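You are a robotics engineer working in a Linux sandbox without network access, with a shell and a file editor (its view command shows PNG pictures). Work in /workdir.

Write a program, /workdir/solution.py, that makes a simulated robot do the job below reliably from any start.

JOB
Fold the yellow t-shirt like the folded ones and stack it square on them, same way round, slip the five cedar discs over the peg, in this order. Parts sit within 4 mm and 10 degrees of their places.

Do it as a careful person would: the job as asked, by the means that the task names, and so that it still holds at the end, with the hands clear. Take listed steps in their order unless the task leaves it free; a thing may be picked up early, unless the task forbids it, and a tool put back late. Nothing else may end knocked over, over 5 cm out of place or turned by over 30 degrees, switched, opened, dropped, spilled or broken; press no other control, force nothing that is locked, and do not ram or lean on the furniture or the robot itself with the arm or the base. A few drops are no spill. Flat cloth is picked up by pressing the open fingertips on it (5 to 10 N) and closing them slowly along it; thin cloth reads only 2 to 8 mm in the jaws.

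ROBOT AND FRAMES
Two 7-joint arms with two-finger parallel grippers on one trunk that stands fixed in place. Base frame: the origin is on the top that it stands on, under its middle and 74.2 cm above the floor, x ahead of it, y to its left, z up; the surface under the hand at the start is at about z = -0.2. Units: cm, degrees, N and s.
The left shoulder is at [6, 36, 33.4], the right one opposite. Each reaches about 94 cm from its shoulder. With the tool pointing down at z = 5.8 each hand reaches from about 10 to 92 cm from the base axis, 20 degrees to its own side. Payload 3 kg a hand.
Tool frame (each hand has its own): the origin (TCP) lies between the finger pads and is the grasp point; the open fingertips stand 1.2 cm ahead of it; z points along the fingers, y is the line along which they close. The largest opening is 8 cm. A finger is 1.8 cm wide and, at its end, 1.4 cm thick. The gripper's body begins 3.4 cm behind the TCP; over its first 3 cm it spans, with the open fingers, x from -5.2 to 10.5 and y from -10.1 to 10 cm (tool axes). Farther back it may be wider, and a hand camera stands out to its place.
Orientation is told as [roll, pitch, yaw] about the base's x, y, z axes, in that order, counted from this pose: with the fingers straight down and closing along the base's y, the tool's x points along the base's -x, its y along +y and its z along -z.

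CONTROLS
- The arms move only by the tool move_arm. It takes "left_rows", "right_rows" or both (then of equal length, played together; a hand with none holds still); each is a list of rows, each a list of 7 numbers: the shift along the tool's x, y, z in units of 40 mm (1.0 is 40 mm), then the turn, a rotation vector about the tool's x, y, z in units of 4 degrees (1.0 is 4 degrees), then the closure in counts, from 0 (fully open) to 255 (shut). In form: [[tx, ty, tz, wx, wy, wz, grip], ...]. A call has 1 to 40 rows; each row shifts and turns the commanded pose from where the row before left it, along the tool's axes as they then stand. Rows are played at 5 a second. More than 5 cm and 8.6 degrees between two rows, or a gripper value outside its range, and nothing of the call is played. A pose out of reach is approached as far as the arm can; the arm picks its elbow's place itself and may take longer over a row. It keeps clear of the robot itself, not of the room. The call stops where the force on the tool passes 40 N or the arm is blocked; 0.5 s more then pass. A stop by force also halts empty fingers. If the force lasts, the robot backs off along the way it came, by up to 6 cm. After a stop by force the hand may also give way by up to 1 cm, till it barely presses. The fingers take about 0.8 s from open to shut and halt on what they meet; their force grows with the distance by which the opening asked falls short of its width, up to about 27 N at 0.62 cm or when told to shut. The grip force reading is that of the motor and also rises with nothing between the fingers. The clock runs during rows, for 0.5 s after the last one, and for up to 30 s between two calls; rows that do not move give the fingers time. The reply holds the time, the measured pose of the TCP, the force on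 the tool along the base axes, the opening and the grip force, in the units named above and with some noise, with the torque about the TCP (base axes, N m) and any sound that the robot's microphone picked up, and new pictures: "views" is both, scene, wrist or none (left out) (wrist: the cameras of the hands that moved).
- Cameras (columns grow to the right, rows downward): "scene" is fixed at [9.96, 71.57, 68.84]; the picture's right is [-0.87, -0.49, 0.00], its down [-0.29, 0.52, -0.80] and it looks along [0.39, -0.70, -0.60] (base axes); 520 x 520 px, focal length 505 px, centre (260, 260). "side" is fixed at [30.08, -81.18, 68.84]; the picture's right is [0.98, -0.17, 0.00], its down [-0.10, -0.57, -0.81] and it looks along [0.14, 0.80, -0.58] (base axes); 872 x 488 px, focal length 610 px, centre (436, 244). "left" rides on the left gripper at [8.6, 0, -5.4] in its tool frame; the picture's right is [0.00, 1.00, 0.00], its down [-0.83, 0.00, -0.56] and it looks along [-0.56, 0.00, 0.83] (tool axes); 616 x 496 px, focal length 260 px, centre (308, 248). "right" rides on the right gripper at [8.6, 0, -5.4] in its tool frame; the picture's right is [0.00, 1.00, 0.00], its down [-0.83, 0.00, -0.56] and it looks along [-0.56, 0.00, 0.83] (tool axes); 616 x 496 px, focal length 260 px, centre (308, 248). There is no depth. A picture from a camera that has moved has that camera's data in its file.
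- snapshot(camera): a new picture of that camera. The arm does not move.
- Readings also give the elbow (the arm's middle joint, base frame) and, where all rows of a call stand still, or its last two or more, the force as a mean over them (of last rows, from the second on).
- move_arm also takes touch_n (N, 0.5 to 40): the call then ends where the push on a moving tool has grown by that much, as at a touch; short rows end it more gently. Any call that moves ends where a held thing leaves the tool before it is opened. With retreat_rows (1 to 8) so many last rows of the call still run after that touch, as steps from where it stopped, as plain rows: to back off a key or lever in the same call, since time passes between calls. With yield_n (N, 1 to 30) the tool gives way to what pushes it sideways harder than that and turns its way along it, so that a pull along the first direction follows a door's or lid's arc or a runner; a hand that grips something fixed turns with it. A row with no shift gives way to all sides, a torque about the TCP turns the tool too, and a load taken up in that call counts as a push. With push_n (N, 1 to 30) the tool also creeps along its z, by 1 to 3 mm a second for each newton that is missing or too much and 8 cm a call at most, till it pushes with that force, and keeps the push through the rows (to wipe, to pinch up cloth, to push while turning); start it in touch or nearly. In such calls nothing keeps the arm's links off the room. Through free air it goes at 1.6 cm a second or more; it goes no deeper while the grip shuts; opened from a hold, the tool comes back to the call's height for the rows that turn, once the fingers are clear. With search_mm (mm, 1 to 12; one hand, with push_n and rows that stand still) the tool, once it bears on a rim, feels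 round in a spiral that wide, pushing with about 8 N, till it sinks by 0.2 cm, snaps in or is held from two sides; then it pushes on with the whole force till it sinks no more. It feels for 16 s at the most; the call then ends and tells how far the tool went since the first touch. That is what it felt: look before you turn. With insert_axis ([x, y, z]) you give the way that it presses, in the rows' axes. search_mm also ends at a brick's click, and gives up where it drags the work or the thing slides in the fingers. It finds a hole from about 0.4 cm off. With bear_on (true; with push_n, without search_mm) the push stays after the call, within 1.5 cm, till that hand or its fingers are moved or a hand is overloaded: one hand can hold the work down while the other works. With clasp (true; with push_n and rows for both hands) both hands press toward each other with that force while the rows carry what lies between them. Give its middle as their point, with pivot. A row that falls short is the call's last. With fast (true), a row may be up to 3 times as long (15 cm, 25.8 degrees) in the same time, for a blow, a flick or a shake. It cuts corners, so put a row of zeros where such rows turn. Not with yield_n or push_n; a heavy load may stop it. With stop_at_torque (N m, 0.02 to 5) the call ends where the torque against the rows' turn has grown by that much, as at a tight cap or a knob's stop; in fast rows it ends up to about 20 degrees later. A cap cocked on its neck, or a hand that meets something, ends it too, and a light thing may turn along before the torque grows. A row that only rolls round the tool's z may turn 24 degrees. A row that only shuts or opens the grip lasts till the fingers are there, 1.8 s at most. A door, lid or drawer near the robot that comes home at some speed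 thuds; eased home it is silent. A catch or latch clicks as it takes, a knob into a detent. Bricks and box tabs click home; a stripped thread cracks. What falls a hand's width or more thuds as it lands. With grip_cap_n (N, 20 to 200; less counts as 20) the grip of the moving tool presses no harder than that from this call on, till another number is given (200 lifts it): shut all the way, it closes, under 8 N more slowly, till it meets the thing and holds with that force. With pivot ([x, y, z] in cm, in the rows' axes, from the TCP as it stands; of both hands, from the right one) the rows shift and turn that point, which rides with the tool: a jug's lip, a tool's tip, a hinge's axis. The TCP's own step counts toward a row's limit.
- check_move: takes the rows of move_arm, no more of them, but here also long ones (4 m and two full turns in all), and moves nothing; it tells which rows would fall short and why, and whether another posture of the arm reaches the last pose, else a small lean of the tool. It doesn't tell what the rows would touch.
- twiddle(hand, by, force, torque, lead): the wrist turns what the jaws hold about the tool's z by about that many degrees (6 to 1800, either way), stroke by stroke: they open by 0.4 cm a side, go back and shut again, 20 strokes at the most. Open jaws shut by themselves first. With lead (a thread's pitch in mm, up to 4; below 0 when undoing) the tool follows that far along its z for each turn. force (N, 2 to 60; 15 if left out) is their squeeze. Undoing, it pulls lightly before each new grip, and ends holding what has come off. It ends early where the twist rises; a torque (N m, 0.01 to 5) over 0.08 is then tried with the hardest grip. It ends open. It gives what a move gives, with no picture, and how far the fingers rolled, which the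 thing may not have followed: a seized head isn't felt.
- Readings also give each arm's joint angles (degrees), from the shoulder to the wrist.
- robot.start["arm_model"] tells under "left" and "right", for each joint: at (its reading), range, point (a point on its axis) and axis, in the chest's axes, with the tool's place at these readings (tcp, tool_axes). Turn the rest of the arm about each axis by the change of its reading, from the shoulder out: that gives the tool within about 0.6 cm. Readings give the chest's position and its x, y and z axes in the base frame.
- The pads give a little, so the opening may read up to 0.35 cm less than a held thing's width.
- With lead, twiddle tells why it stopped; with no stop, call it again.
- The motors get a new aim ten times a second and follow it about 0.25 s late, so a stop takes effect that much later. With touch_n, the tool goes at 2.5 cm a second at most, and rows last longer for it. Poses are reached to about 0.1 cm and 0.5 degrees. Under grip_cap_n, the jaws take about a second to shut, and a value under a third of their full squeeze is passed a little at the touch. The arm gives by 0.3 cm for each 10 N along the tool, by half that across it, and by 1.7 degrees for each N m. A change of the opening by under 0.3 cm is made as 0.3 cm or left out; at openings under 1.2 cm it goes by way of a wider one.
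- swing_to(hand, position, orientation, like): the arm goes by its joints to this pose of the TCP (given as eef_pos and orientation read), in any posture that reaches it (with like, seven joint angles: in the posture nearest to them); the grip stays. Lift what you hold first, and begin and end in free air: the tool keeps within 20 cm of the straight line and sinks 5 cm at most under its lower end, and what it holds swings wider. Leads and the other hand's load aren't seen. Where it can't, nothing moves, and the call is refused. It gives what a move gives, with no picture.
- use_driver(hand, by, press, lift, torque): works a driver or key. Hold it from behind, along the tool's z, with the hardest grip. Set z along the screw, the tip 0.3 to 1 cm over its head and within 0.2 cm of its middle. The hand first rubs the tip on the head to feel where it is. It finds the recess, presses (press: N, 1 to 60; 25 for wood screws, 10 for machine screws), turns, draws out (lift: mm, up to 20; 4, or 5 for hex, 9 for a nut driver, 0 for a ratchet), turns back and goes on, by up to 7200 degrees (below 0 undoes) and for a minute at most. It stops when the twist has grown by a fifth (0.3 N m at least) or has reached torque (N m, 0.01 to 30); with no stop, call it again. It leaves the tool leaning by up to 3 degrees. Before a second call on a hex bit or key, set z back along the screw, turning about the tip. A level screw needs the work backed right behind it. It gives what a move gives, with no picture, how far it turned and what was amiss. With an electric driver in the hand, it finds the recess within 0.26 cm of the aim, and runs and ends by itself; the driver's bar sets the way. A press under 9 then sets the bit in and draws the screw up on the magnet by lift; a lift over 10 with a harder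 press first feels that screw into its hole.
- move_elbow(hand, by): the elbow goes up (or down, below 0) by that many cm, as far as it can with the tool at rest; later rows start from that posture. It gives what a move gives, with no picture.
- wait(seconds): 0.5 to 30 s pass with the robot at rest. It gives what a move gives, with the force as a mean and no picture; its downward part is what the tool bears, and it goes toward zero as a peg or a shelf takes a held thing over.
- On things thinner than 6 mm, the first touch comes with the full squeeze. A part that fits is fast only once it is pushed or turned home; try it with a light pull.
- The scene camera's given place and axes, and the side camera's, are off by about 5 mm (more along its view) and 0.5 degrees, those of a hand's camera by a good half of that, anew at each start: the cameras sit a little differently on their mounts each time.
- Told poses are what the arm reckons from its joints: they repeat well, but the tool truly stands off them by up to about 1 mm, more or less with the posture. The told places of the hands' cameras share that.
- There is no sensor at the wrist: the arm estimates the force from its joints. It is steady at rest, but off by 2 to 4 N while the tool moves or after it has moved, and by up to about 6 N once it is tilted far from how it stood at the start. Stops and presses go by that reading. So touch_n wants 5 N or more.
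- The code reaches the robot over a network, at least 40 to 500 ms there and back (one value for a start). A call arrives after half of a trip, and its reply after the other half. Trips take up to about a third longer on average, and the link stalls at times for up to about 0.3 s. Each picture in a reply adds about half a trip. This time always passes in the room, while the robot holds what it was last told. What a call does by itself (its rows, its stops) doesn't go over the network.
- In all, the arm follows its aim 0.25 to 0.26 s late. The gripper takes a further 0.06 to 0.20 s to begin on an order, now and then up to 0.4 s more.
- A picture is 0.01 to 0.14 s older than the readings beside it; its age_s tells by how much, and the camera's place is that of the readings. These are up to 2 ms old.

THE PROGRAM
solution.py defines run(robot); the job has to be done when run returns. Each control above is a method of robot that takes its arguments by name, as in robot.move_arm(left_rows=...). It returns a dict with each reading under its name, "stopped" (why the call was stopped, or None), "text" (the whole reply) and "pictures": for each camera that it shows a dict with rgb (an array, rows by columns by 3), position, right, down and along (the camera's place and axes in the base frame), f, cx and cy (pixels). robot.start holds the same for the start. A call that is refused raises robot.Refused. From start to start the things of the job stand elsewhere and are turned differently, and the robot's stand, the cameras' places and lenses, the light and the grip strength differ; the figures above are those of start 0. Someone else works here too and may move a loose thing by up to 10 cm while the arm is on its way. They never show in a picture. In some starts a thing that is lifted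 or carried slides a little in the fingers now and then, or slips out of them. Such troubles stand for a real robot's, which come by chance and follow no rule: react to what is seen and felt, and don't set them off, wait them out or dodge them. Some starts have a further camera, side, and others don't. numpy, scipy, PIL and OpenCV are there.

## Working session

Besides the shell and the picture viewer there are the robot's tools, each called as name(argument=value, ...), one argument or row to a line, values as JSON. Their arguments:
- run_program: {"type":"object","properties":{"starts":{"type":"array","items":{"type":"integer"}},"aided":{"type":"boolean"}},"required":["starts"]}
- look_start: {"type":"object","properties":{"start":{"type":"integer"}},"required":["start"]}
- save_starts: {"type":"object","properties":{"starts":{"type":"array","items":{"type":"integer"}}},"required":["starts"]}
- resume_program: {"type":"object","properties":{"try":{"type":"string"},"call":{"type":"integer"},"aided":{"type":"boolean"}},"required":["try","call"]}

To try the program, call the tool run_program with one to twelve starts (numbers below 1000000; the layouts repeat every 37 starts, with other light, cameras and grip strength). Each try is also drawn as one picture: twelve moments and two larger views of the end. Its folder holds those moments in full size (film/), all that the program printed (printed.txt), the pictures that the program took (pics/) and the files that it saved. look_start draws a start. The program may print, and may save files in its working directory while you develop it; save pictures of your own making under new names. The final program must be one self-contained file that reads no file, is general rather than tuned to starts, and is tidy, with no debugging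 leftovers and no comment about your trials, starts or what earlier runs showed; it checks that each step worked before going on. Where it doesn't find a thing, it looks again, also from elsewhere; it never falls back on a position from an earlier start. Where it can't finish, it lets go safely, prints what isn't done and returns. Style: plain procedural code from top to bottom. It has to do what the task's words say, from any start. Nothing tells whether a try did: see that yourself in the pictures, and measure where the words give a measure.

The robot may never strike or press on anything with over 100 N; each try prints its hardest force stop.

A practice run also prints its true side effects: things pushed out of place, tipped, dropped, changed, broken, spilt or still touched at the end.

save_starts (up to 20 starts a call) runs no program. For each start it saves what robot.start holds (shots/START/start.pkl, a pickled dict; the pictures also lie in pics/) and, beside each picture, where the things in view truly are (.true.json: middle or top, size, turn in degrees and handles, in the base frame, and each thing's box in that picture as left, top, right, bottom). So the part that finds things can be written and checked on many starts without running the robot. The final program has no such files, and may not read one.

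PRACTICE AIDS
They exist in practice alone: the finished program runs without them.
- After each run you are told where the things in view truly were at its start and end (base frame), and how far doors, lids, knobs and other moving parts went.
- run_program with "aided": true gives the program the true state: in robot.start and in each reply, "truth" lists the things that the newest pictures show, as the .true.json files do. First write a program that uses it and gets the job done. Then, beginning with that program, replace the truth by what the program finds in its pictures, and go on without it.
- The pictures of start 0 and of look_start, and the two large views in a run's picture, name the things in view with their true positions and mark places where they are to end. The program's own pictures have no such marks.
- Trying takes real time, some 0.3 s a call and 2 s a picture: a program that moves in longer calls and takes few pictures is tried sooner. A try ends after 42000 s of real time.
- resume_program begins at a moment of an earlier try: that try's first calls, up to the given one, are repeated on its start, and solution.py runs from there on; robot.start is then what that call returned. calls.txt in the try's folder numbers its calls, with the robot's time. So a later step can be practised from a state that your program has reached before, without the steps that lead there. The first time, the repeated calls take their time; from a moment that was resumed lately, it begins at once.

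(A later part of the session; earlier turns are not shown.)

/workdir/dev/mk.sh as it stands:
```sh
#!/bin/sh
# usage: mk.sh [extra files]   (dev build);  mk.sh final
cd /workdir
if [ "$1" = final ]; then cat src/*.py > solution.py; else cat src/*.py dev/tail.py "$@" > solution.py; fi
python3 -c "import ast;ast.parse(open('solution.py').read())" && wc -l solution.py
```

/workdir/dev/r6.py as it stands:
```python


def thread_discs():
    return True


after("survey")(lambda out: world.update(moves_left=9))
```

```bash
cd /workdir && cat src/4_plan.py
```

```text
# ---------------------------------------------------------------- planning holds and lays

def span_of(spots):
    """A span is where the two hands are: [x, y, line, width, run]. The line points from the right hand to the left.

    The run is how far to the left of that line the hands start when they lay the cloth down there."""
    across = spots[..., 0, :] - spots[..., 1, :]
    x, y = np.moveaxis(spots.mean(-2), -1, 0)
    return np.stack([x, y, 90 + wrap(heading(across) - 90), length(across), 0 * x], -1)


def lay_frame(lay):
    """The frame of a laid cloth: toward the left hand, and toward the trailing end."""
    return np.stack([lay[..., :2], unit(lay[..., 2]), unit(lay[..., 2] + 90 * np.sign(lay[..., 4]))], -2)


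def move_of(start, lay, *profile, slack=0.0, twist=0.0):
    """A move pinches at one span and lays at another. Its profile has rows of (phase, share of the run, height).

    The phase is 0 at the pinch, 1 at the top of the lay and 2 at its end. Up to the top, the hands keep some slack.
    twist is the share of a style's twist that the hands may take."""
    rows = np.array([(0, 0, CLEAR_Z), (0, 0, PINCH_Z), *profile])
    ticks = np.arange(2 * len(rows) - 1) / 2
    return {"start": start, "lay": lay, "slack": slack, "twist": twist,
            "profile": np.stack([np.interp(ticks, np.arange(len(rows)), column) for column in rows.T], 1)}


def hanging_move(start, lay, drop, **options):
    """Lift the shirt clear, lower its end onto the table, and draw it out smooth."""
    return move_of(start, lay, *np.linspace((0, 0, 14), (1, 1, drop + 4), 3), (1.2, 0.92, 0.75 * drop),
                   (2, 0.12, LAY_Z + 3), (2, 0, LAY_Z), **options)


def side_move(spots, inward):
    """Lift a crease back over the strip, which stays down, and lay it again so that its flap goes under."""
    start, strip = span_of(spots), world["pile"]["size"][1]
    lay = span_of(spots + inward[..., None, :]) + (0, 0, 0, STRETCH - 0.5, 0)
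    lay[..., 4] = (strip - 1.5) * np.sign(np.sum(unit(lay[..., 2] + 90) * inward, -1))
    return move_of(start, lay, (0.3, 0.1, 6), (0.8, 0.55, strip - 3), (1, 1, strip), (2, 0.17, LAY_Z + 3), (2, 0, LAY_Z))


def pile_move(spots):
    """Carry the doubled strip over the peg and lay it on the pile."""
    start, pile, depth = span_of(spots), world["pile"]["frame"], world["pile"]["size"][0]
    lay = start * (0, 0, 0, 1, 0) + np.r_[out_of(pile, (depth / 2 - WIDE_PINCH / 2, 0.3)), heading(pile[2]), 0.5, depth - 1.5]
    return move_of(start, lay, *np.linspace((0, 0, depth + 6), (1, 1, depth + 12), 4), (1, 1, PILE_TOP + depth + 2),
                   (2, 0.15, PILE_TOP + LAY_Z + 3), (2, 0, PILE_TOP + LAY_Z))


def hand_paths(move, style):
    """Both hands' poses along a move, with their cameras outward, and the joints to begin with."""
    phase, behind, height = move["profile"].T
    start, lay, share = move["start"][..., None, :], move["lay"][..., None, :], np.minimum(phase, 1)[:, None]
    span = (1 - share) * start + share * lay
    line, width, across = span[..., 2], span[..., 3:4] - move["slack"] * share * (phase[:, None] <= 1), unit(span[..., 2] + 90)
    width[..., 0, :] += np.clip(20 - width[..., 0, :], 0, 6)
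    middle = span[..., :2] + behind[:, None] * lay[..., 4:] * unit(lay[..., 2] + 90)
    blend = np.maximum(0, 1 - abs(phase - np.arange(3)[:, None]))
    paths, joints = {}, {}
    for hand, outward, own in zip(HANDS, (line, line + 180), np.split(style, 2, -1)):
        camera = outward + move["twist"] * (own[..., 6:7] + own[..., 7:] * share[:, 0])
        lean = ((own[..., 1:4] @ blend)[..., None] * unit(camera)
                - (own[..., 4:6] @ blend[1:])[..., None] * np.sign(lay[..., 4:]) * across)
        paths[hand] = place(hand, middle + width / 2 * unit(outward), world["table_z"] + height, camera + 180, lean)
        joints[hand] = upright(hand, paths[hand][..., 0, :], own[..., 0])
    return paths, joints


def faults_of(move, style):
    paths, joints = hand_paths(move, style)
    poses = np.concatenate(list(paths.values()), -2)
    fingers = [poses[..., :2] + 2.6 * unit(poses[..., 3] + turn) for turn in (90, -90)]
    footing = np.minimum(sample(world["bare"], fingers), sample(world["on_table"], fingers) + 1).min(0)
    odd = np.broadcast_to((style - STYLE[0]) / STYLE[3], footing.shape[:-1] + STYLE[0].shape)
    return np.concatenate([rehearse(paths, joints), cramped(np.maximum(footing, 3 * (poses[..., 2] - world["table_z"] - 2.5))), odd], -1)


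def improved(faults, x, low, high):
    """Lower the sum of the squared faults by damped Gauss-Newton steps. Gives that sum and the parameters."""
    scale = (high - low) / 10
    for _ in range(12):
        now, *nudged = faults(x + np.vstack([0 * x, 0.05 * np.diag(scale)]))
        slopes = (np.array(nudged) - now) / 0.05
        slopes[np.where(slopes @ now > 0, x <= low, x >= high)] = 0
        steps = [np.linalg.solve(slopes @ slopes.T + damping * np.eye(len(x)), slopes @ now) for damping in np.geomspace(0.05, 5000, 12)]
        tries = np.clip(x - scale * steps, low, high)
        costs = length(faults(tries)) ** 2
        x = tries[np.argmin(costs)]
        if costs.min() > 0.96 * now @ now - 0.5:
            break
    return costs.min(), x


def best_of(faults, guesses, low, high):
    """Improve the best few guesses that differ, until one is good enough."""
    costs, best = length(faults(guesses)), (np.inf, None)
    for enough in (5, 12, 25, 50, np.inf):
        guess = guesses[np.argmin(costs)]
        costs[length((guesses - guess) / (high - low + 1)) < 0.15] = np.inf
        best = min(best, improved(faults, guess, low, high), key=lambda found: found[0])
        if best[0] < enough:
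            break
    return best


def styles():
    """A spread of styles to start from."""
    picks = np.random.default_rng(0).uniform(STYLE[1], STYLE[2], (120, STYLE.shape[1]))
    return STYLE[0] + np.linspace(0, 1, len(picks))[:, None] * (picks - STYLE[0])


def with_style(move):
    cost, style = best_of(lambda style: faults_of(move, style), styles(), *STYLE[1:3])
    return dict(move, style=style, cost=cost)


def pinch_cost(spots):
    """Roughly how hard it is to pinch at pairs of points (left, right)."""
    span = span_of(spots)[..., None, :]
    leans = np.kron(list(itertools.product((-25, 0), repeat=2)), np.eye(STYLE.shape[1] // 2)[1])
    return (length(faults_of(move_of(span, span), STYLE[0] + leans)) ** 2).min(-1)


def plan_pinch(hold, spots):
    return with_style(move_of(span_of(spots), span_of(spots), twist=hold[0] != "crease"))


def off_bare_table(points):
    room = np.minimum(sample(world["bare"], points), sample(world["on_table"], points) - 1)
    return np.maximum(0, 1.5 - room) * np.sqrt(8 / points.shape[-2])


def placements(shape, width, runs, count):
    """A spread of lays that leave a shape on the bare table."""
    x, y, line = np.random.default_rng(0).uniform((-18, -16, 15), (12, 18, 165), (4000, 3)).T
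    lays = np.c_[out_of(world["work"], np.c_[x, y]), line, np.full_like(x, width), np.resize(runs, len(x))]
    lays[:, :2] = out_of(lay_frame(lays), -(shape.min(0) + shape.max(0)) / 2)
    costs = length(off_bare_table(out_of(lay_frame(lays), shape))) ** 2
    return lays[costs < costs.min() + 30][:count]


def held_points(hold):
    """A hold is (step, side, order). These are the points of the flat shirt that the left and the right hand hold."""
    step, side, order = hold
    u = world["pile"]["size"][1] / 2 - 0.25
    points = {"crease": [(u, np.interp(u, *HALF_SHIRT[[6, 5]].T) - 1.3), (u, 1.3)], "edge": [SEAM, HEM],
              "diagonal": [SLEEVE * (-1, 1), HEM], "sleeves": [SLEEVE * (-1, 1), SLEEVE]}[step]
    return np.array(points)[::order] * (side, 1)


def cross_ends():
    """Where the left and the right hand lift the shirt once its sides are folded."""
    depth, width = world["pile"]["size"]
    return np.array([[side * (width / 2 - 3.9), SHIRT[:, 1].max() - depth - 0.5] for side in (1, -1)])


def holds_after(hold):
    """The holds that the shirt offers when it has been laid down from this one."""
    step, side, order = hold
    if step == "crease":
        return [None]
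    offered = {"edge": [("crease", -side), ("crease", side), ("edge", -side), ("diagonal", side)],
               "diagonal": [("edge", side), ("sleeves", 1)], "sleeves": [("diagonal", side), ("diagonal", -side)]}[step]
    return [(*kind, way) for kind in offered for way in (order, -order)]


def hanging(held, points):
    """Where points of the shirt hang below two held ones: along their line, and down from it."""
    along, down = np.moveaxis(into(frame_at(held.mean(0), heading(held[0] - held[1])), points), -1, 0)
    return np.stack([along, abs(down) - 1], -1)


def later_moves(hold, following, frames):
    """What comes after laying the shirt down in these frames: the next pinch, or the last two folds."""
    def landed(points):
        return out_of(frames, hanging(held_points(hold), points))

    if following:
        return [move_of(*[span_of(landed(held_points(following)))] * 2, twist=0.3 * (following[0] != "crease"))]
    return [side_move(landed(held_points(hold) * (-1, 1)), -frames[..., 2, :]), pile_move(landed(cross_ends()))]


def plan_lay(hold, following, begun=None):
    """The move that lays the shirt down from a hold so that the following one can be taken, face up if that is a crease.

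    begun is the planned pinch. Without it, only the way down from the top is judged."""
    held = held_points(hold)
    shape, flat = hanging(held, SHIRT_RIM[::2]), length(held[0] - held[1])
    pinched = flat + 2 * (hold[0] == "crease") if begun is None else begun["start"][3]
    drop, width = shape[:, 1].max() + 1, max(flat, pinched) + STRETCH
    slack = min(width - pinched + 1, np.inf if hold[0] == "sleeves" else 7)
    ways = [1, -1] if following and following[0] != "crease" else [np.sign(unit(heading(held[0] - held[1]) + 90) @ (DOT - held[0]))]

    def move_to(lay):
        move = hanging_move(lay if begun is None else begun["start"], lay, drop, slack=slack, twist=hold[0] != "crease")
        return dict(move, profile=move["profile"][move["profile"][:, 0] >= (begun is None)])

    def faults(x):
        frames, run = lay_frame(x[:, :5]), abs(x[:, 4:5])
        moves = [move_to(x[:, :5])] + later_moves(hold, following, frames)
        tail = out_of(frames, np.outer([-0.5, -0.25, 0, 0.25, 0.5], (min(width, 36), 0))) + run[..., None] * frames[:, 2:]
        return np.hstack([off_bare_table(out_of(frames, shape)), np.maximum(0, 2 - sample(world["bare"], tail)), (run - drop - 4) / 2.5]
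                         + [faults_of(move, style) for move, style in zip(moves, np.split(x[:, 5:], len(moves), 1))])

    plans, own, (usual, low, high, _) = [], slice(5, 5 + STYLE.shape[1]), np.tile(STYLE, 2 if following else 3)
    for way in sorted(ways):
        lays = placements(shape, width, way * (drop + np.array([4, -2])), 240)
        runs = sorted(way * np.array([0.75 * drop + 2, drop + 6]))
        guesses = np.c_[lays, np.tile(usual, (len(lays), 1))]
        if begun is not None:
            guesses[:, own] = begun["style"]
        plans.append(best_of(faults, guesses, np.r_[-20, -90, 0, width, runs[0], low], np.r_[100, 40, 180, width, runs[1], high]))
        if plans[0][0] < 15:
            break
    cost, x = min(plans, key=lambda plan: plan[0])
    return dict(move_to(x[:5]), style=x[own], cost=cost)


def cost_from(hold, limit):
    """The cost of the cheapest chain of moves from a hold to the pile, or limit if none is cheaper."""
    if hold is None:
        return 0
    best = limit
    for following in holds_after(hold) if limit > MOVE_COST * (STEPS.index(hold[0]) + 1) else []:
        left = best - MOVE_COST - 8
        rest = cost_from(following, left)
        if rest < left:
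            if (hold, following) not in world["lay_costs"]:
                world["lay_costs"][hold, following] = plan_lay(hold, following)["cost"]
            best = min(best, MOVE_COST + rest + world["lay_costs"][hold, following])
    return best


def best_move(offers):
    """The first move of the cheapest chain to the pile. An offer is a cost, a hold and where to pinch for it."""
    best, limit = None, TOO_COSTLY
    offers = [(cost, hold, plan_pinch(hold, spots)) for cost, hold, spots in offers]
    for cost, hold, begun in sorted(offers, key=lambda offer: offer[0] + MOVE_COST * STEPS.index(offer[1][0]) + offer[2]["cost"]):
        for following in holds_after(hold):
            left = limit - cost - begun["cost"] - 5
            rest = cost_from(following, left)
            if rest < left:
                move = plan_lay(hold, following, begun)
                if cost + move["cost"] + rest < limit:
                    best, limit = dict(move, hold=hold), cost + move["cost"] + rest
    return best


def pinch_spot(shirt, lie, point):
    """Where to pinch a corner of the shirt, with room for the fingers, and how far that is from where it should be."""
    ring = unit(np.arange(0, 360, 10))
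    expected, within = on_table(lie, [point, point + unit(heading((in_shirt(point + 2.5 * ring) > 0) @ ring))])
    found = shirt["outline"][np.argmin(length(shirt["outline"] - (expected + 4 * (expected - within))))]
    spot = inside_corner(shirt, found)
    return np.r_[spot, max(length(found - expected), length(spot - found) - 1.5 - world["missed"])]


def crease_spots(shirt, lie, ends):
    """Where to pinch the two ends of a crease, and how far that is from where they should be."""
    steps, spots = np.arange(-4, 8, 0.2), []
    for end in ends:
        line = on_table(lie, end + steps[:, None] * unit(heading(ends.mean(0) - end)))
        first = np.argmax((sample(shirt["depth"], line) > 1.2 + world["missed"] / 2) & (sample(world["free"], line) > 2.4))
        spots.append(np.r_[line[first], abs(steps[first])])
    return np.array(spots)


def holds_on(shirt, lie):
    """The holds that the shirt offers in this lie."""
    face, offers = face_of(lie, shirt), []
    for step, side, order in itertools.product(STEPS, (1, -1), (1, -1)):
        held = held_points((step, side, order))
        if step == "crease" and (face != 1 or past_crease(lie, held).max() > -3) or step == "sleeves" and side < 0:
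            continue
        spots = crease_spots(shirt, lie, held) if step == "crease" else np.array([pinch_spot(shirt, lie, point) for point in held])
        misses = spots[:, 2] / np.where(abs(held[:, 0]) == SLEEVE[0], 2.2, 1)
        if misses.max() < 3.9 and all(lies_single(lie, point) for point in held):
            cost = 4 * sum(np.maximum(0, misses - 1) ** 2)
            offers += [(cost + 20 * (up > face), (step, side * up, order), spots[:, :2]) for up in ([face] if face else [1, -1])]
    return offers


def holds_by_tips(shirt):
    """Where the shirt's lie isn't known, two far-apart corners are taken to be the ends of its sleeves."""
    pairs = [(60 * (blunt_a + blunt_b) + 50 - length(a - b), np.array([a, b]))
             for (blunt_a, a, _), (blunt_b, b, _) in itertools.permutations(tips_of(shirt)[:6], 2) if length(a - b) > 33]
    return [(cost, ("sleeves", 1, 1), spots) for cost, spots in sorted(pairs, key=lambda found: found[0])[:6]]


def plan_trail(hand):
    """Stops along which one hand trails the hanging shirt out, so that both its ends can be pinched."""
    shape = np.array([[-24, 0], [-10, 5], [-10, -5], [5, 9], [5, -9], [22, 6], [22, -6]]) * np.sign(MID_YAW[hand])
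    lays = placements(shape, 0, [48, 48, 40, 30, 15], 500)
    frames, run, yaw = lay_frame(lays), lays[:, 4:], lays[:, 2] + 180 * (hand == "left")
    lifted = raised(pose(hand), max(0, world["table_z"] + 30 - pose(hand)[2]))
    high, low = (place(hand, frames[:, 0] + along * unit(yaw), world["table_z"] + height, yaw, -10 * unit(yaw))
                 for along, height in ((run - 22, 53), (-22, LAY_Z)))
    paths = np.hstack([np.linspace(lifted, high, 6, axis=1), np.linspace(high, low, 5, axis=1)])
    faults = rehearse({hand: paths}, {hand: np.array(reading(hand, "joint angles"))})
    costs = length(np.hstack([faults, off_bare_table(out_of(frames, shape)), np.sqrt(2 * (48 - run))])) ** 2
    costs += sum(pinch_cost(out_of(frames, [(22, aside), (-22, aside)])) for aside in (-5, 5)) / 2
    return [{hand: q} for q in paths[np.argmin(costs), [0, 5, -1]]]
```

```bash
cd /workdir && cat src/5_shirt.py src/7_run.py dev/tail.py
```

```text
# ---------------------------------------------------------------- handling the shirt

def has_cloth(hand):
    return world["gap"][hand] == 0 and reading(hand, "finger_gap") > 0.08


def pinch(stop, opening):
    """Press the open fingertips on the cloth and close them slowly. True if every hand has cloth."""
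    opening = min(opening + world["missed"] / 2, WIDE_PINCH)
    if not go({hand: raised(q, 3) for hand, q in stop.items()}, speed=18, gap=opening):
        return False
    go({hand: raised(q, length(q[4:]) / 80 - 0.35) for hand, q in stop.items()}, speed=2.4, touch_n=9)
    closing = np.linspace(opening, 0, int(opening / 0.75) + 1)
    grip(stop, [opening] * 2 + list(closing) + [0], push_n=6.5)
    if min(reading(hand, "finger_force") for hand in stop) < 15:
        grip(stop, [0] * 3)
    world["missed"] = 0 if all(map(has_cloth, stop)) else world["missed"] % 3 + 1
    return not world["missed"]


def stops_of(move):
    """The stops of a move: from over its pinch, by way of the pinch, which is the third, to its end."""
    return [dict(zip(HANDS, poses)) for poses in zip(*hand_paths(move, move["style"])[0].values())]


def take_hold(move, opening=3.0):
    """Bring the arms over a move's pinch in the rehearsed postures, and pinch. True if both hands have cloth."""
    above, _, stop = stops_of(move)[:3]
    return bring(above, move["style"].reshape(2, -1)[:, 0]) and pinch(stop, opening)


def carry(*stops, **options):
    return go(*stops, **options) and all(map(has_cloth, stops[0]))


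def trail_out(hand):
    """Let the shirt hang from one hand, then trail it out along the table."""
    other = HANDS[hand == "left"]
    look_from({other: rest_pose(other)})
    stops = plan_trail(hand)
    if carry(*stops[:2], speed=30, turn=60) or has_cloth(hand):
        go(stops[2])
    let_go([hand], 3)


def give_up_hold():
    """After a hold went wrong, get the shirt back onto the table and the hands off it."""
    holding = [hand for hand in HANDS if has_cloth(hand)]
    high = holding and pose(holding[-1])[2] > world["table_z"] + 6
    keep = holding[-1:] if high else []
    others = [hand for hand in HANDS if hand not in keep and world["gap"][hand] < 8]
    if others:
        let_go(others, 4)
    if keep:
        trail_out(keep[0])
    return False


def lift_and_lay(move):
    """Pinch two points, let the shirt hang taut between them, and lay it down as planned."""
    lay, top = move["lay"], np.argmax(move["profile"][:, 0] > 1)
    if not (take_hold(move) and carry(*stops_of(move)[3:top], speed=28, turn=55)):
        return give_up_hold()
    spread = np.r_[(move["slack"] + 0.6) / 2 * unit(lay[2]), 0, 0, 0, 0]
    go({"left": pose("left") + spread, "right": pose("right") - spread}, speed=1.6, touch_n=5)
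    lay[3] = length(pose("left")[:2] - pose("right")[:2]) - 0.6
    if not (all(map(has_cloth, HANDS)) and carry(*stops_of(move)[top:])):
        return give_up_hold()
    let_go(HANDS, 3)
    return True


def lift_by_a_tip(shirt):
    """Pinch the sharpest corner of a heap and trail the shirt out by it."""
    turn, lean = (g.ravel() for g in np.meshgrid((0, 180, 30, -30, 60, -60), (0, 15, -15)))
    choices = []
    for (blunt, point, inward), hand in itertools.product(tips_of(shirt), HANDS):
        yaw = heading(inward) + turn
        poses = place(hand, point, world["table_z"] + PINCH_Z, yaw, -lean[:, None] * unit(yaw))
        paths = np.linspace(raised(poses, CLEAR_Z), poses, 3, axis=1)
        costs = length(rehearse({hand: paths}, {hand: upright(hand, paths[:, 0])})) ** 2 + abs(turn) % 170 / 12 + abs(lean) / 10
        choices.append((costs.min() + 100 * blunt + 20 * (hand == "left"), hand, poses[np.argmin(costs)]))
    if not choices:
        return False
    hand, q = min(choices, key=lambda choice: choice[0])[1:]
    if hand == "left":
        look_from({"right": rest_pose("right")})
    if not (swing(hand, raised(q, CLEAR_Z)) and pinch({hand: q}, 3.4)):
        return give_up_hold()
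    trail_out(hand)
    return True


def fold_first_side():
    """Open the shirt out, hold by hold, until it lies face up with one side folded under. Gives its lie."""
    done = []
    while world["moves_left"] > 0:
        world["moves_left"] -= 1
        shirt = look_at_shirt()
        if shirt is None:
            return None
        error, lie = fit_shirt(shirt)
        offers = holds_on(shirt, lie) if error < 0.75 else []
        move = best_move([(cost + MOVE_COST * done[-4:-1].count(hold[0]), hold, spots) for cost, hold, spots in offers])
        if move is None and done[-2:] != ["sleeves", "sleeves"]:
            move = best_move(holds_by_tips(shirt))
        done.append(move["hold"][0] if move else "trail")
        if move is None:
            lift_by_a_tip(shirt)
        elif lift_and_lay(move) and done[-1] == "crease":
            held = held_points(move["hold"])
            turn = move["lay"][2] - heading(held[0] - held[1])
            origin = out_of(frame_at(out_of(lay_frame(move["lay"]), (0, -1)), turn), -held.mean(0))
            return np.r_[origin, turn, 90 - 90 * move["hold"][1], abs(held[0, 0])]
    return None


def fold_second_side(lie):
    """Check the first fold, then lift the other side at its crease and lay it so that its flap goes under."""
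    shirt = look_at_shirt()
    if shirt is None:
        return None
    side = -np.sign(unit(lie[3])[0])
    error, lie = refine(lie, shirt)
    ends = held_points(("crease", side, 1))
    narrow = past_crease(lie, ends * (-1, 1)) + 0.55
    if error > 0.9 or abs(narrow).max() > 2.5:
        return None
    spots = crease_spots(shirt, lie, ends + np.outer(narrow, (0.7 * side, 0)))[:, :2]
    move = min([with_style(side_move(spots[::order], -side * unit(lie[2]))) for order in (1, -1)], key=lambda plan: plan["cost"])
    if not (take_hold(move) and carry(*stops_of(move)[3:], speed=16)):
        give_up_hold()
        return None
    let_go(HANDS, 3)
    return lie[2]


def stack_on_pile(turn):
    """Check the strip, lift it across its middle, and lay it on the pile with the hem half underneath."""
    look_at_pile()
    shirt = look_at_shirt()
    if shirt is None:
        return False
    strip, size = box_of(shirt["outline"], turn)
    if abs(size[0] - world["pile"]["size"][1]) > 4 or abs(size[1] - SHIRT[:, 1].max()) > 4:
        return False
    move = with_style(pile_move(out_of(strip, cross_ends() - (0, SHIRT[:, 1].max() - size[1] / 2))))
    stops = stops_of(move)
    if not (take_hold(move, WIDE_PINCH) and carry(*stops[3:-6]) and carry(*stops[-6:], speed=14)):
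        return give_up_hold()
    # The rear fingers stroke the pinched loop over, so that it lies flat.
    grip(HANDS, [2.5])
    stroked = {hand: pose(hand) + np.r_[4.5 * world["pile"]["frame"][1], 0.3, 0, 0, 0] for hand in HANDS}
    go(stroked, speed=8)
    go({hand: raised(pose(hand), 8) for hand in HANDS})
    return True


def fault_on_pile():
    """Look at the shirt on the pile. Gives it, and by how many cm it is worst out of square with the others."""
    shirt = find_shirt(over_pile(), PILE_TOP + 1.2)
    if shirt is None:
        return None, np.inf
    pile, size = world["pile"]["frame"], world["pile"]["size"] + 0.7
    outline = into(pile, shirt["outline"])
    edges = np.array([-outline.min(0), outline.max(0)]) - size / 2
    dot = np.inf if shirt["dot"] is None else abs(into(pile, shirt["dot"])[1])
    return shirt, max(abs(edges).max(), abs(edges.sum(0)).max(), dot)


def fold_shirt():
    """Fold the shirt and stack it, beginning again where a step went wrong. True if it lies on the pile."""
    while world["moves_left"] > 0:
        lie = fold_first_side()
        turn = None if lie is None else fold_second_side(lie)
        if turn is not None and stack_on_pile(turn):
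            shirt, fault = fault_on_pile()
            return shirt is not None
    return False


# ---------------------------------------------------------------- the job

def run(robot):
    world.update(robot=robot, reply=robot.start, gap=dict.fromkeys(HANDS, 8), table_z=0.0, obstacles={}, lay_costs={},
                 moves_left=30, missed=0)
    if not survey():
        print("Not done: the pile, the peg or the shirt wasn't found. The shirt isn't folded and the discs aren't on the peg.")
    elif not fold_shirt():
        print("Not done: the shirt isn't folded and stacked, and the discs aren't on the peg.")
    elif not thread_discs():
        print("Not done: not all five discs are on the peg.")
    look_from({hand: clear_of_work(hand) for hand in HANDS})


# ================================================================ DEV ONLY
import os, time, pickle, builtins, traceback
START = int(os.getcwd().split("start")[-1].split("_")[0]) if "_start" in os.getcwd() else -1
DEV = {"n": 0, "t0": time.time(), "truth": {}, "im": None}


def log(*a):
    with open("log.txt", "a") as f:
        builtins.print("[%5.1f %4d]" % (world["reply"].get("time", 0), time.time() - DEV["t0"]), *a, file=f)


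def r1(v):
    return np.round(np.asarray(v, float), 1).tolist()


def after(name):
    def deco(hook):
        inner = globals().get(name)
        def outer(*a, **k):
            out = inner(*a, **k)
            try:
                hook(out, *a, **k)
            except Exception:
                log("HOOK", traceback.format_exc())
            return out
        globals()[name] = outer
    return deco


def PXL(q):
    return np.round((np.asarray(q)[..., :2] - MAP_CORNER)[..., ::-1] * PX).astype("int32")


def flush(text=None):
    if DEV["im"] is not None:
        if text:
            DEV["text"].append(text)
        c = PXL(world["work"][0] + (0, 8))
        im = cv2.getRectSubPix(DEV["im"], (470, 320), tuple(map(float, c)))[::-1, ::-1].copy()
        for i, t in enumerate(DEV["text"]):
            cv2.putText(im, t, (3, 315 - 14 * i), 0, .45, (255, 0, 0), 1)
        cv2.imwrite("o%02d.png" % DEV["n"], im)


def picture(hand):
    r = world["robot"].snapshot(camera=hand)
    DEV["things"] = r.get("truth", [])
    for t in DEV["things"]:
        DEV["truth"][t["name"]] = t
    return r["pictures"][hand]


_swing = swing_straight


def swing_straight(hand, q, *a):
    robot = world["robot"]
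    class Spy:
        Refused = robot.Refused
        def __getattr__(self, n):
            return getattr(robot, n)
        def swing_to(self, **k):
            try:
                r = robot.swing_to(**k)
                d = np.array(r[hand + "_joint angles"]) - k["like"]
                extra = remarks(r)
                if abs(d).max() > 6 or r["stopped"] or "leant" in r["text"]:
                    log("   swung", hand[0], d.round().astype(int).tolist(), r["stopped"] or "", extra if r["stopped"] or "leant" in r["text"] else "")
                return r
            except robot.Refused as e:
                log("   REFUSED", r1(k["position"]), r1(k["orientation"]), str(e)[:170])
                raise
    world["robot"] = Spy()
    try:
        return _swing(hand, q, *a)
    finally:
        world["robot"] = robot


@after("play")
def _(out, rows, **k):
    r = world["reply"]
    extra = remarks(r)
    if extra:
        log("   remark:", extra, [reading(h, "finger_gap") for h in HANDS], [np.round(reading(h, "joint angles")).astype(int).tolist() for h in HANDS if " hand out" in r["text"] or r["stopped"] and "touch_n" not in k])


@after("go")
def _(out, *stops, **k):
    if not out and "touch_n" not in k:
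        log("   GO FAILED", {h: (r1(q), r1(pose(h)), r1(leeway(h, q)), r1(reading(h, "elbow"))) for h, q in stops[-1].items()})
    if k.get("touch_n") == 5:
        log("   stretched to %.1f of %.1f" % (length(pose("left")[:2] - pose("right")[:2]), length(stops[-1]["left"][:2] - stops[-1]["right"][:2])), [reading(h, "ft_force") for h in HANDS])


@after("pinch")
def _(out, stop, *a, **k):
    log("   pinch", out, [(h, reading(h, "finger_gap"), reading(h, "finger_force"), r1(pose(h)[2] - world["table_z"]), reading(h, "ft_force")[2]) for h in stop])


@after("survey")
def _(out):
    log("survey", out, "z %.2f" % world["table_z"], r1(world["pile"]["frame"][0]), r1(heading(world["pile"]["frame"][1])), r1(world["pile"]["size"]), "work", r1(world["work"][0]), r1(heading(world["work"][1])), {k: DEV["truth"].get("folded green t-shirt", {}).get(k) for k in ("centre", "yaw")}, DEV["truth"].get("washing board", {}).get("foot_top_z"))
    pickle.dump({k: v for k, v in world.items() if k not in ("robot", "reply")}, open("world.pkl", "wb"))


@after("find_shirt")
def _(out, pic, *a):
    if out:
        DEV["n"] += 1
        im = np.clip(out["rgb"][..., ::-1], 0, 255).astype("uint8").copy()
        im[abs(world["free"]) < .11] = (0, 255, 0)
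        cv2.polylines(im, [PXL(out["outline"])], True, (0, 0, 0), 1)
        t = DEV["truth"].get("yellow t-shirt")
        if t:
            for p, c in zip(t["own_corners"] + [t["neck"]], [(0, 0, 255)] * 2 + [(0, 160, 0)] * 2 + [(0, 0, 0)]):
                cv2.circle(im, tuple(map(int, PXL(p))), 3, c, -1)
        DEV.update(im=im, text=[])
        pickle.dump((pic, t), open("o%02d.pkl" % DEV["n"], "wb"))
        log("look o%02d area %d" % (DEV["n"], area(out["mask"])), "whole" if out["whole"] else "CUT", t and (t["lies_open"], r1(t["top_z"] - world["table_z"])))
        flush()


@after("fit_shirt")
def _(out, shirt):
    if out[1] is not None:
        cv2.polylines(DEV["im"], [PXL(on_table(out[1], resample(SHIRT, .5)))], True, (255, 0, 0), 1)
        flush("e %.2f face %d" % (out[0], face_of(out[1], shirt)))
        log("   fit %.2f face %d" % (out[0], face_of(out[1], shirt)))


KINDS = ['Llim', 'Lreach', 'Lpole', 'Lself', 'Lhand', 'Rlim', 'Rreach', 'Rpole', 'Rself', 'Rhand', 'arms', 'Ltip', 'Rtip']


def why(m):
    f = faults_of(m, m['style'])[:-16].reshape(13, -1); r = np.where(f < .85, 3 - 2 * f, (4.75 - f) / 3)
    return ' '.join('%s%.1f@%d' % (k, x.min(), x.argmin()) for k, x in zip(KINDS, r) if x.min() < 1.3)


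_take_hold = take_hold


def take_hold(m, *a):
    st, L = m["start"], m["lay"]
    for sg, c in ((1, (255, 0, 255)), (-1, (255, 128, 0))):
        cv2.circle(DEV["im"], tuple(map(int, PXL(st[:2] + sg * st[3] / 2 * unit(st[2])))), 6, c, 2)
    cv2.polylines(DEV["im"], [PXL(out_of(lay_frame(L), [(L[3] / 2, abs(L[4])), (L[3] / 2, 0), (-L[3] / 2, 0)]))], False, (255, 255, 255), 1)
    h = m.get("hold")
    text = "%s cost %.0f (%d>%d) run %.0f" % ("%s%+d%s" % (h[0], h[1], "LR"[h[2] < 0]) if h else "fold", m["cost"], st[2], L[2], L[4])
    flush(text)
    log(" MOVE", text, why(m), m["style"].round().astype(int).tolist())
    pickle.dump(m, open("m%02d.pkl" % DEV["n"], "wb"))
    return _take_hold(m, *a)


for _n in ("give_up_hold", "trail_out", "fold_second_side", "stack_on_pile"):
    after(_n)(lambda out, *a, _n=_n: log("  ", _n, out))
after("locate_peg")(lambda out: log("locate_peg", out, np.round(world["peg"], 2).tolist(), {k: DEV["truth"].get("washing board", {}).get(k) for k in ("centre", "yaw", "foot_top_z")}))
after("find_peg")(lambda out, *a: log("   find_peg", out if out is None else np.round(out, 2).tolist()))


@after("find_discs")
def _(out, pic, *a):
    T = [t["centre"][:2] for t in DEV.get("things", []) if t["name"] == "cedar disc"]
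    log("   discs", r1(out), "err", T and r1([length(np.array(T) - d).min() for d in out]))


after("plan_grasp")(lambda out, *a: log("plan_grasp", out and (out[0], r1(out[1]), r1(leeway(*out))), DEV.pop("short", ""), DEV.pop("why", "")))
after("touch_down")(lambda out, h, by: log("   touch", out, "z %.2f" % (pose(h)[2] - world["table_z"]), np.round(pose(h)[:2], 2).tolist(), reading(h, "ft_force"), reading(h, "finger_gap")))
after("swing")(lambda out, h, q, *a: out or log("   SWING FAILED", h, r1(q), r1(leeway(h, q)), world["reply"]["stopped"]))
after("shortfall")(lambda out, h, way: "fall short" in out and DEV.update(short=DEV.get("short", 0) + 1, why=out[:200]))
after("lower_to_disc")(lambda out, h, *a: log("   lower %.2f" % out, a[1], r1(pose(h)), DEV.pop("short", ""), DEV.pop("why", "")))
for _n in ("fetch_disc", "grip_centred", "slip_over_peg", "thread_discs"):
    after(_n)(lambda out, *a, _n=_n: log("  ", _n, out, [reading(h, "finger_gap") for h in HANDS]))


@after("fault_on_pile")
def _(out):
    s, pile = out[0], world["pile"]["frame"]
    f, size = box_of(s["outline"], heading(pile[1]))
    t = DEV["truth"].get("yellow t-shirt")
    log("FINAL fault %.1f" % out[1], "at", r1(into(pile, f[0])), r1(wrap(heading(f[1]) - heading(pile[1]))), "size", r1(size), "fill %.2f" % (area(s["mask"]) / size.prod()), t and {k: t[k] for k in ("size", "top_z") if k in t}, t and r1(into(pile, np.array(t["own_corners"] + [t["neck"]])[:, :2])))
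    DEV["f"] = DEV.get("f", 0) + 1
    pic = pickle.load(open("o%02d.pkl" % DEV["n"], "rb"))[0]
    g = out_of(pile, np.stack(np.meshgrid(np.arange(17, -17, -.1), np.arange(15, -15, -.1), indexing="ij"), -1))
    im = np.clip(seen_at(pic, np.dstack([g, np.full(g.shape[:2], world["table_z"] + 6)]))[0], 0, 255).astype("uint8")[..., ::-1].copy()
    cv2.rectangle(im, (150 - 94, 170 - 114), (150 + 94, 170 + 114), (255, 0, 0), 1)
    tiles = [im]
    for cam in ("scene", "side"):
        if cam in world["robot"].start["pictures"]:
            p = picture(cam)
            d = np.r_[pile[0], 5] - p["position"]; z = d @ p["along"]
            w = int(p["f"] * 36 / z)
            tiles.append(cv2.resize(cv2.getRectSubPix(np.ascontiguousarray(p["rgb"][..., ::-1]), (w, w), (float(p["cx"] + p["f"] * (d @ p["right"]) / z), float(p["cy"] + p["f"] * (d @ p["down"]) / z))), (340, 340), interpolation=cv2.INTER_CUBIC))
    cv2.imwrite("final%d.png" % DEV["f"], np.hstack(tiles))


def remarks(r):
    return [l.replace("out of reach, approached as far as the arm can", "short").split("; the commanded")[0][:150] for l in r["text"].split("\n") if not l.startswith(("left_", "right_", "chest", "time")) and "so far" not in l[:40] and "changed by as much as was asked" not in l and "joints allow a turn" not in l]
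```

```bash
cd /workdir && cat src/6_discs.py dev/lg.py && dev/mk.sh dev/r6.py
```

```text
# ---------------------------------------------------------------- the discs

def strain(room):
    return 1.4 * np.maximum(0, 2.5 - room) ** 2


def make_way_for(hand):
    other = HANDS[hand == "left"]
    azimuth = -100 * np.sign(MID_YAW[other])
    aside = place(other, SHOULDER[other][:2] + 34 * unit(azimuth), 36, azimuth)
    if not is_at(other, aside):
        swing(other, aside)


def locate_peg():
    """Find the peg as the right hand reckons it, from two views half a turn apart."""
    make_way_for("right")
    yaws, peg, seen = np.arange(0, 180, 15), world["peg"], []
    yaw = yaws[np.argmax(np.minimum(*[leeway("right", eye_pose("right", peg, 27, yaws + turn, 34.2)) for turn in (0, 180)]))]
    for turn in (0, 180):
        swing("right", eye_pose("right", peg, 27, yaw + turn, 34.2))
        for _ in range(4):
            go({"right": eye_pose("right", peg, 27, yaw + turn, 34.2)}, gap=8)
            aim, peg = peg, find_peg(picture("right"), peg, 5)
            if peg is None:
                return False
            if length(peg - aim) < 0.4:
                break
        seen.append(peg)
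    world["peg"] = np.mean(seen, axis=0)
    return True


def view_of(spot):
    make_way_for("right")
    return view_from_above("right", spot, 38, 0)


def loose_discs(pic, on_rim):
    for spots in [False, True] if on_rim else [False]:
        discs = [disc for disc in find_discs(pic, 2.2, spots) if length(disc - world["peg"][:2]) > 2.4
                 and length(disc - pic["position"][:2]) < 28 and sample(world["obstacles"]["pile"][0], disc) < -1]
        if discs:
            break
    return discs


def look_for_discs(everywhere):
    """Locate the peg anew if it has moved, and find the discs that lie loose round it or farther off."""
    pic = view_of(world["peg"])
    peg = find_peg(pic, world["peg"], 12)
    if peg is not None and length(peg - world["peg_from_above"]) > 0.2:
        world["peg"] = peg
        locate_peg()
        pic = view_of(world["peg"])
        peg = find_peg(pic, world["peg"], 2)
        world["peg_from_above"] = world["peg"] if peg is None else peg
    discs = [disc + (world["peg"] - world["peg_from_above"])[:2] for disc in loose_discs(pic, everywhere)]
    around = frame_at(world["peg"][:2], heading(world["work"][1]))
    for offset in [(-5, -25), (-5, 18), (18, -24), (18, 10), (5, -50), (-16, -14)]:
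        if everywhere and not discs:
            discs = loose_discs(view_of(out_of(around, offset)), True)
    return discs


def stood_off(q, by):
    """A pose shifted the way that the hand leans."""
    return q + np.r_[by * min(length(q[4:]) / 20, 1) * unit(heading(q[4:])), 0, 0, 0, 0]


def way_down(q):
    """Stops from high over a disc down to it: along the fingers, and more steeply at the end."""
    return [raised(backed(q, 13 / np.cos(np.radians(length(q[4:])))), 2.5), raised(backed(q, 1.2), 1.4), q]


def shortfall(hand, way):
    return world["robot"].check_move(**{hand + "_rows": rows_through(hand, np.array(way))})["text"]


def plan_grasp(discs, failed):
    """A hand and a pose for picking up one of the discs, with the fingers and the hand clear of all else."""
    yaw, lean = (g.ravel() for g in np.meshgrid(np.arange(0, 360, 6), (0, 12, -12, 24, -19, -24, -28, 35, 44)))
    choices = []
    for index, disc in enumerate(discs):
        others = np.array([np.r_[other, world["table_z"] + 1.6] for other in discs if other is not disc] + [(0, 0, -50)])
        for hand in HANDS:
            poses = place(hand, disc, world["table_z"] + 1.6, yaw, lean[:, None] * unit(yaw))
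            lowest = (HULL @ np.swapaxes(tool_axes(poses), -1, -2))[..., 2].min(-1) + 1.6
            crowded = np.maximum(0, DISC_RADIUS + 1 - clearance(poses, others, 5.6))
            costs = (3 * strain(leeway(hand, poses) + 0.5) + 25 * crowded ** 2 + 1000 * (lowest < 0.3)
                     + abs(lean) / 8 + 5 * (hand == "left") + 2 * index)
            for _, missed in filter(lambda grasp: grasp[0] == hand and length(grasp[1][:2] - disc) < 1.5, failed):
                costs += 15 + 60 * (length(wrap(poses[:, 3:] - missed[3:])) < 25)
            choices += [(costs[i], hand, poses[i]) for i in np.argsort(costs)[:30] if costs[i] < 250]
    for _, hand, q in sorted(choices, key=lambda choice: choice[0]):
        make_way_for(hand)
        if "no clear posture" not in shortfall(hand, way_down(stood_off(q, 1.3))[::2]):
            return hand, q
    return None


def has_disc(hand):
    return world["gap"][hand] == 0 and reading(hand, "finger_gap") > 0.85 * DISC_HEIGHT


def come_over_disc(hand, q, top):
    """Come over a disc and look once more. Gives the pose put right (None if the disc is gone), and whether its hole shows."""
    grip([hand], [8])
    if swing(hand, way_down(q)[0]):
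        pic = picture(hand)
        for on_rim in (False, True):
            for disc in find_discs(pic, top - 0.6 * on_rim, on_rim):
                if length(disc - q[:2]) < 2.4:
                    return np.r_[disc, q[2:]], not on_rim
    return None, False


def lower_to_disc(hand, q, opening):
    """Lower the fingers until they touch or are at the pose. Gives the fingertips' height over the table."""
    if go(*[{hand: stop} for stop in way_down(q)[:-1]], speed=12, gap=opening) and touch_down(hand, q):
        go({hand: raised(pose(hand), 0.1)})
    return pose(hand)[2] - TIP - world["table_z"]


def set_disc_down(hand, spot):
    """Carry the disc to the bare spot and put it down there, level as it was picked up."""
    now = pose(hand)
    turns = np.arange(-180, 180, 15)
    poses = place(hand, spot, world["table_z"] + 3.2, now[3] + turns, length(now[4:]) * unit(heading(now[4:]) + turns))
    q = poses[np.argmin(strain(leeway(hand, poses) - 3) + abs(poses[:, 3] - now[3]) / 100)]
    go(*[{hand: stop} for stop in way_down(now)[1::-1]], speed=16)
    if has_disc(hand) and swing(hand, raised(q, 14)) and has_disc(hand):
        go({hand: q}, speed=16)
    if has_disc(hand) and touch_down(hand, raised(pose(hand), q[2] - 2.2 - pose(hand)[2])):
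        go({hand: raised(pose(hand), 0.15)})
    held = has_disc(hand)
    let_go([hand], 5.6)
    return held and length(pose(hand)[:2] - spot[:2]) < 7


def fetch_disc(hand, q, spot):
    """Pick a disc up and bring it to the bare spot. Close to the robot, the fingers take it with their front edges."""
    q = come_over_disc(hand, q, 2.2)[0]
    for short in [] if q is None else np.arange(0, 1.7, 0.15):
        if "fall short" not in shortfall(hand, way_down(stood_off(q, short))):
            if lower_to_disc(hand, stood_off(q, short), 5.6) < 1.8:
                grip([hand], [4.5, 0, 0])
            if has_disc(hand):
                return set_disc_down(hand, spot)
            let_go([hand], 5.6)
            break
    return False


def grip_centred(spot):
    """Take the disc from the bare spot, centring it in the right hand by closing twice, a quarter turn apart.

    A disc that stands on its rim is leant over instead, so that it falls flat."""
    make_way_for("right")
    q, flat = come_over_disc("right", np.r_[spot[:2], world["table_z"] + TIP + 0.2, spot[3:]], DISC_HEIGHT)
    if q is None:
        return False
    if lower_to_disc("right", q, 6.5) < 0.6:
        grip(["right"], [4.5, 4, 0, 5])
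        go({"right": pose("right") - (0, 0, 0, 90, 0, 0)}, turn=80)
        grip(["right"], [4, 0, 0])
    now, width = pose("right"), reading("right", "finger_gap")
    if has_disc("right") and flat and abs(width - 2 * DISC_RADIUS) < 0.45:
        return True
    if has_disc("right") and not flat:
        lean = 33 * unit(now[3] + 90) if width < 3.4 else 42 * unit(now[3])
        go({"right": raised(now, 2.5)}, {"right": np.r_[raised(now, 1.9)[:4], lean]}, speed=8)
    let_go(["right"], width + 1.8 if has_disc("right") else 6.5)
    return False


def slip_over_peg(spot):
    """Bring the held disc over the peg, feel it on, and let it go as far down as the hand gets."""
    peg, now = world["peg"], pose("right")
    on_top = place("right", peg, now[2] + PEG_TOP, heading(peg - SHOULDER["right"]) + 45)
    if go({"right": raised(now, PEG_TOP + 3)}, {"right": raised(on_top, 3)}, {"right": raised(on_top, 1)}):
        for feeling in ({}, {"search_mm": 4}):
            if has_disc("right") and touch_down("right", raised(on_top, -1.2)) and pose("right")[2] > on_top[2] - 0.5:
                grip(["right"], [0] * 8, push_n=7, **feeling)
        for _ in range(3):
            if has_disc("right") and -2 < pose("right")[2] - on_top[2] < -0.5:
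                touch_down("right", raised(pose("right"), peg[2] - 2.7 - pose("right")[2]))
    on_peg = has_disc("right") and pose("right")[2] < on_top[2] - 1.8 and length(pose("right")[:2] - peg[:2]) < 1.5
    if has_disc("right") and not on_peg:
        set_disc_down("right", spot)
        locate_peg()
    else:
        let_go(["right"], 5.6)
    return on_peg


def thread_discs():
    """Slip the discs over the peg, one by one. True if all are on it."""
    for name, top in (("low", BOARD_TOP), ("pile", PILE_TOP + 3.5)):
        world["obstacles"][name] = (world["obstacles"][name][0], top)
    world["peg_from_above"] = world["peg"] + (0, 0, 1)
    spot, failed, count, worked = bare_spot(world["free"]), [], 0, True
    for _ in range(3 * DISCS):
        discs = [] if worked else [disc for disc in loose_discs(view_of(spot), True) if length(disc - spot[:2]) < 12]
        discs += [disc for disc in look_for_discs(count < DISCS and not discs) if all(length(disc - seen) > 2.5 for seen in discs)]
        if not discs:
            break
        discs.sort(key=lambda disc: length(disc - spot[:2]))
        worked = length(discs[0] - spot[:2]) < 1.5
        if not worked:
            grasp = plan_grasp(discs, failed)
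            worked = grasp is not None and fetch_disc(*grasp, spot)
            if grasp is not None and not worked:
                failed.append(grasp)
        worked = worked and grip_centred(spot) and slip_over_peg(spot)
        count += worked
    return count >= DISCS and not discs
# compact log: lg.py run starts...
import sys,re,glob
run=sys.argv[1]
for s in sys.argv[2:] or [d.split('start')[1] for d in sorted(glob.glob('/workdir/runs/%s_start*'%run))]:
    out=[];last=None
    for l in open(glob.glob('/workdir/runs/%s_start%s*/log.txt'%(run,s))[0]):
        l=l.split('] ',1)[-1].strip()
        if re.match(r'find_peg|touch|stretched|pinch True|survey True|trail_out|give_up|discs|lower|plan_grasp|locate_peg True|fetch_disc True|grip_centred True|stack_on_pile True|fold_second_side [-\d]|GO FAILED',l): continue
        if l.startswith('look'): l='\n'+l.split()[1]+(' CUT' if 'CUT' in l else '')
        elif l.startswith('fit'): l='e'+l[4:].replace(' face ','/')
        elif l.startswith('MOVE'): l=re.sub(r' \[[-\d, ]*\]$','',l[5:]).replace('cost ','c').replace('run ','r').strip()
        elif l.startswith('remark'):
            m=re.search(r"(\w+) hand short: row (\d+) \(row \d+: (.*?);",l)
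            l='{%s:%s}'%(m[1][0],m[3].replace('the arm would meet ','')[:22]) if m else '{'+l[10:60]+'}'
        elif l.startswith('REFUSED'): l='REF'
        elif l.startswith('SWING'): l='SWINGFAIL'
        elif l.startswith('pinch'): l='MISS'+str([(h[0],g,z) for h,g,_,z,*_ in eval(l[12:])]).replace(' ','').replace("'",'')
        else: l=l.split(" [[")[0][:110]
        if l!=last: out.append(l)
        last=l
    print('==',s,re.sub(r'\no\d+ (?=\n)','',' '.join(out)))
1699 solution.py
```

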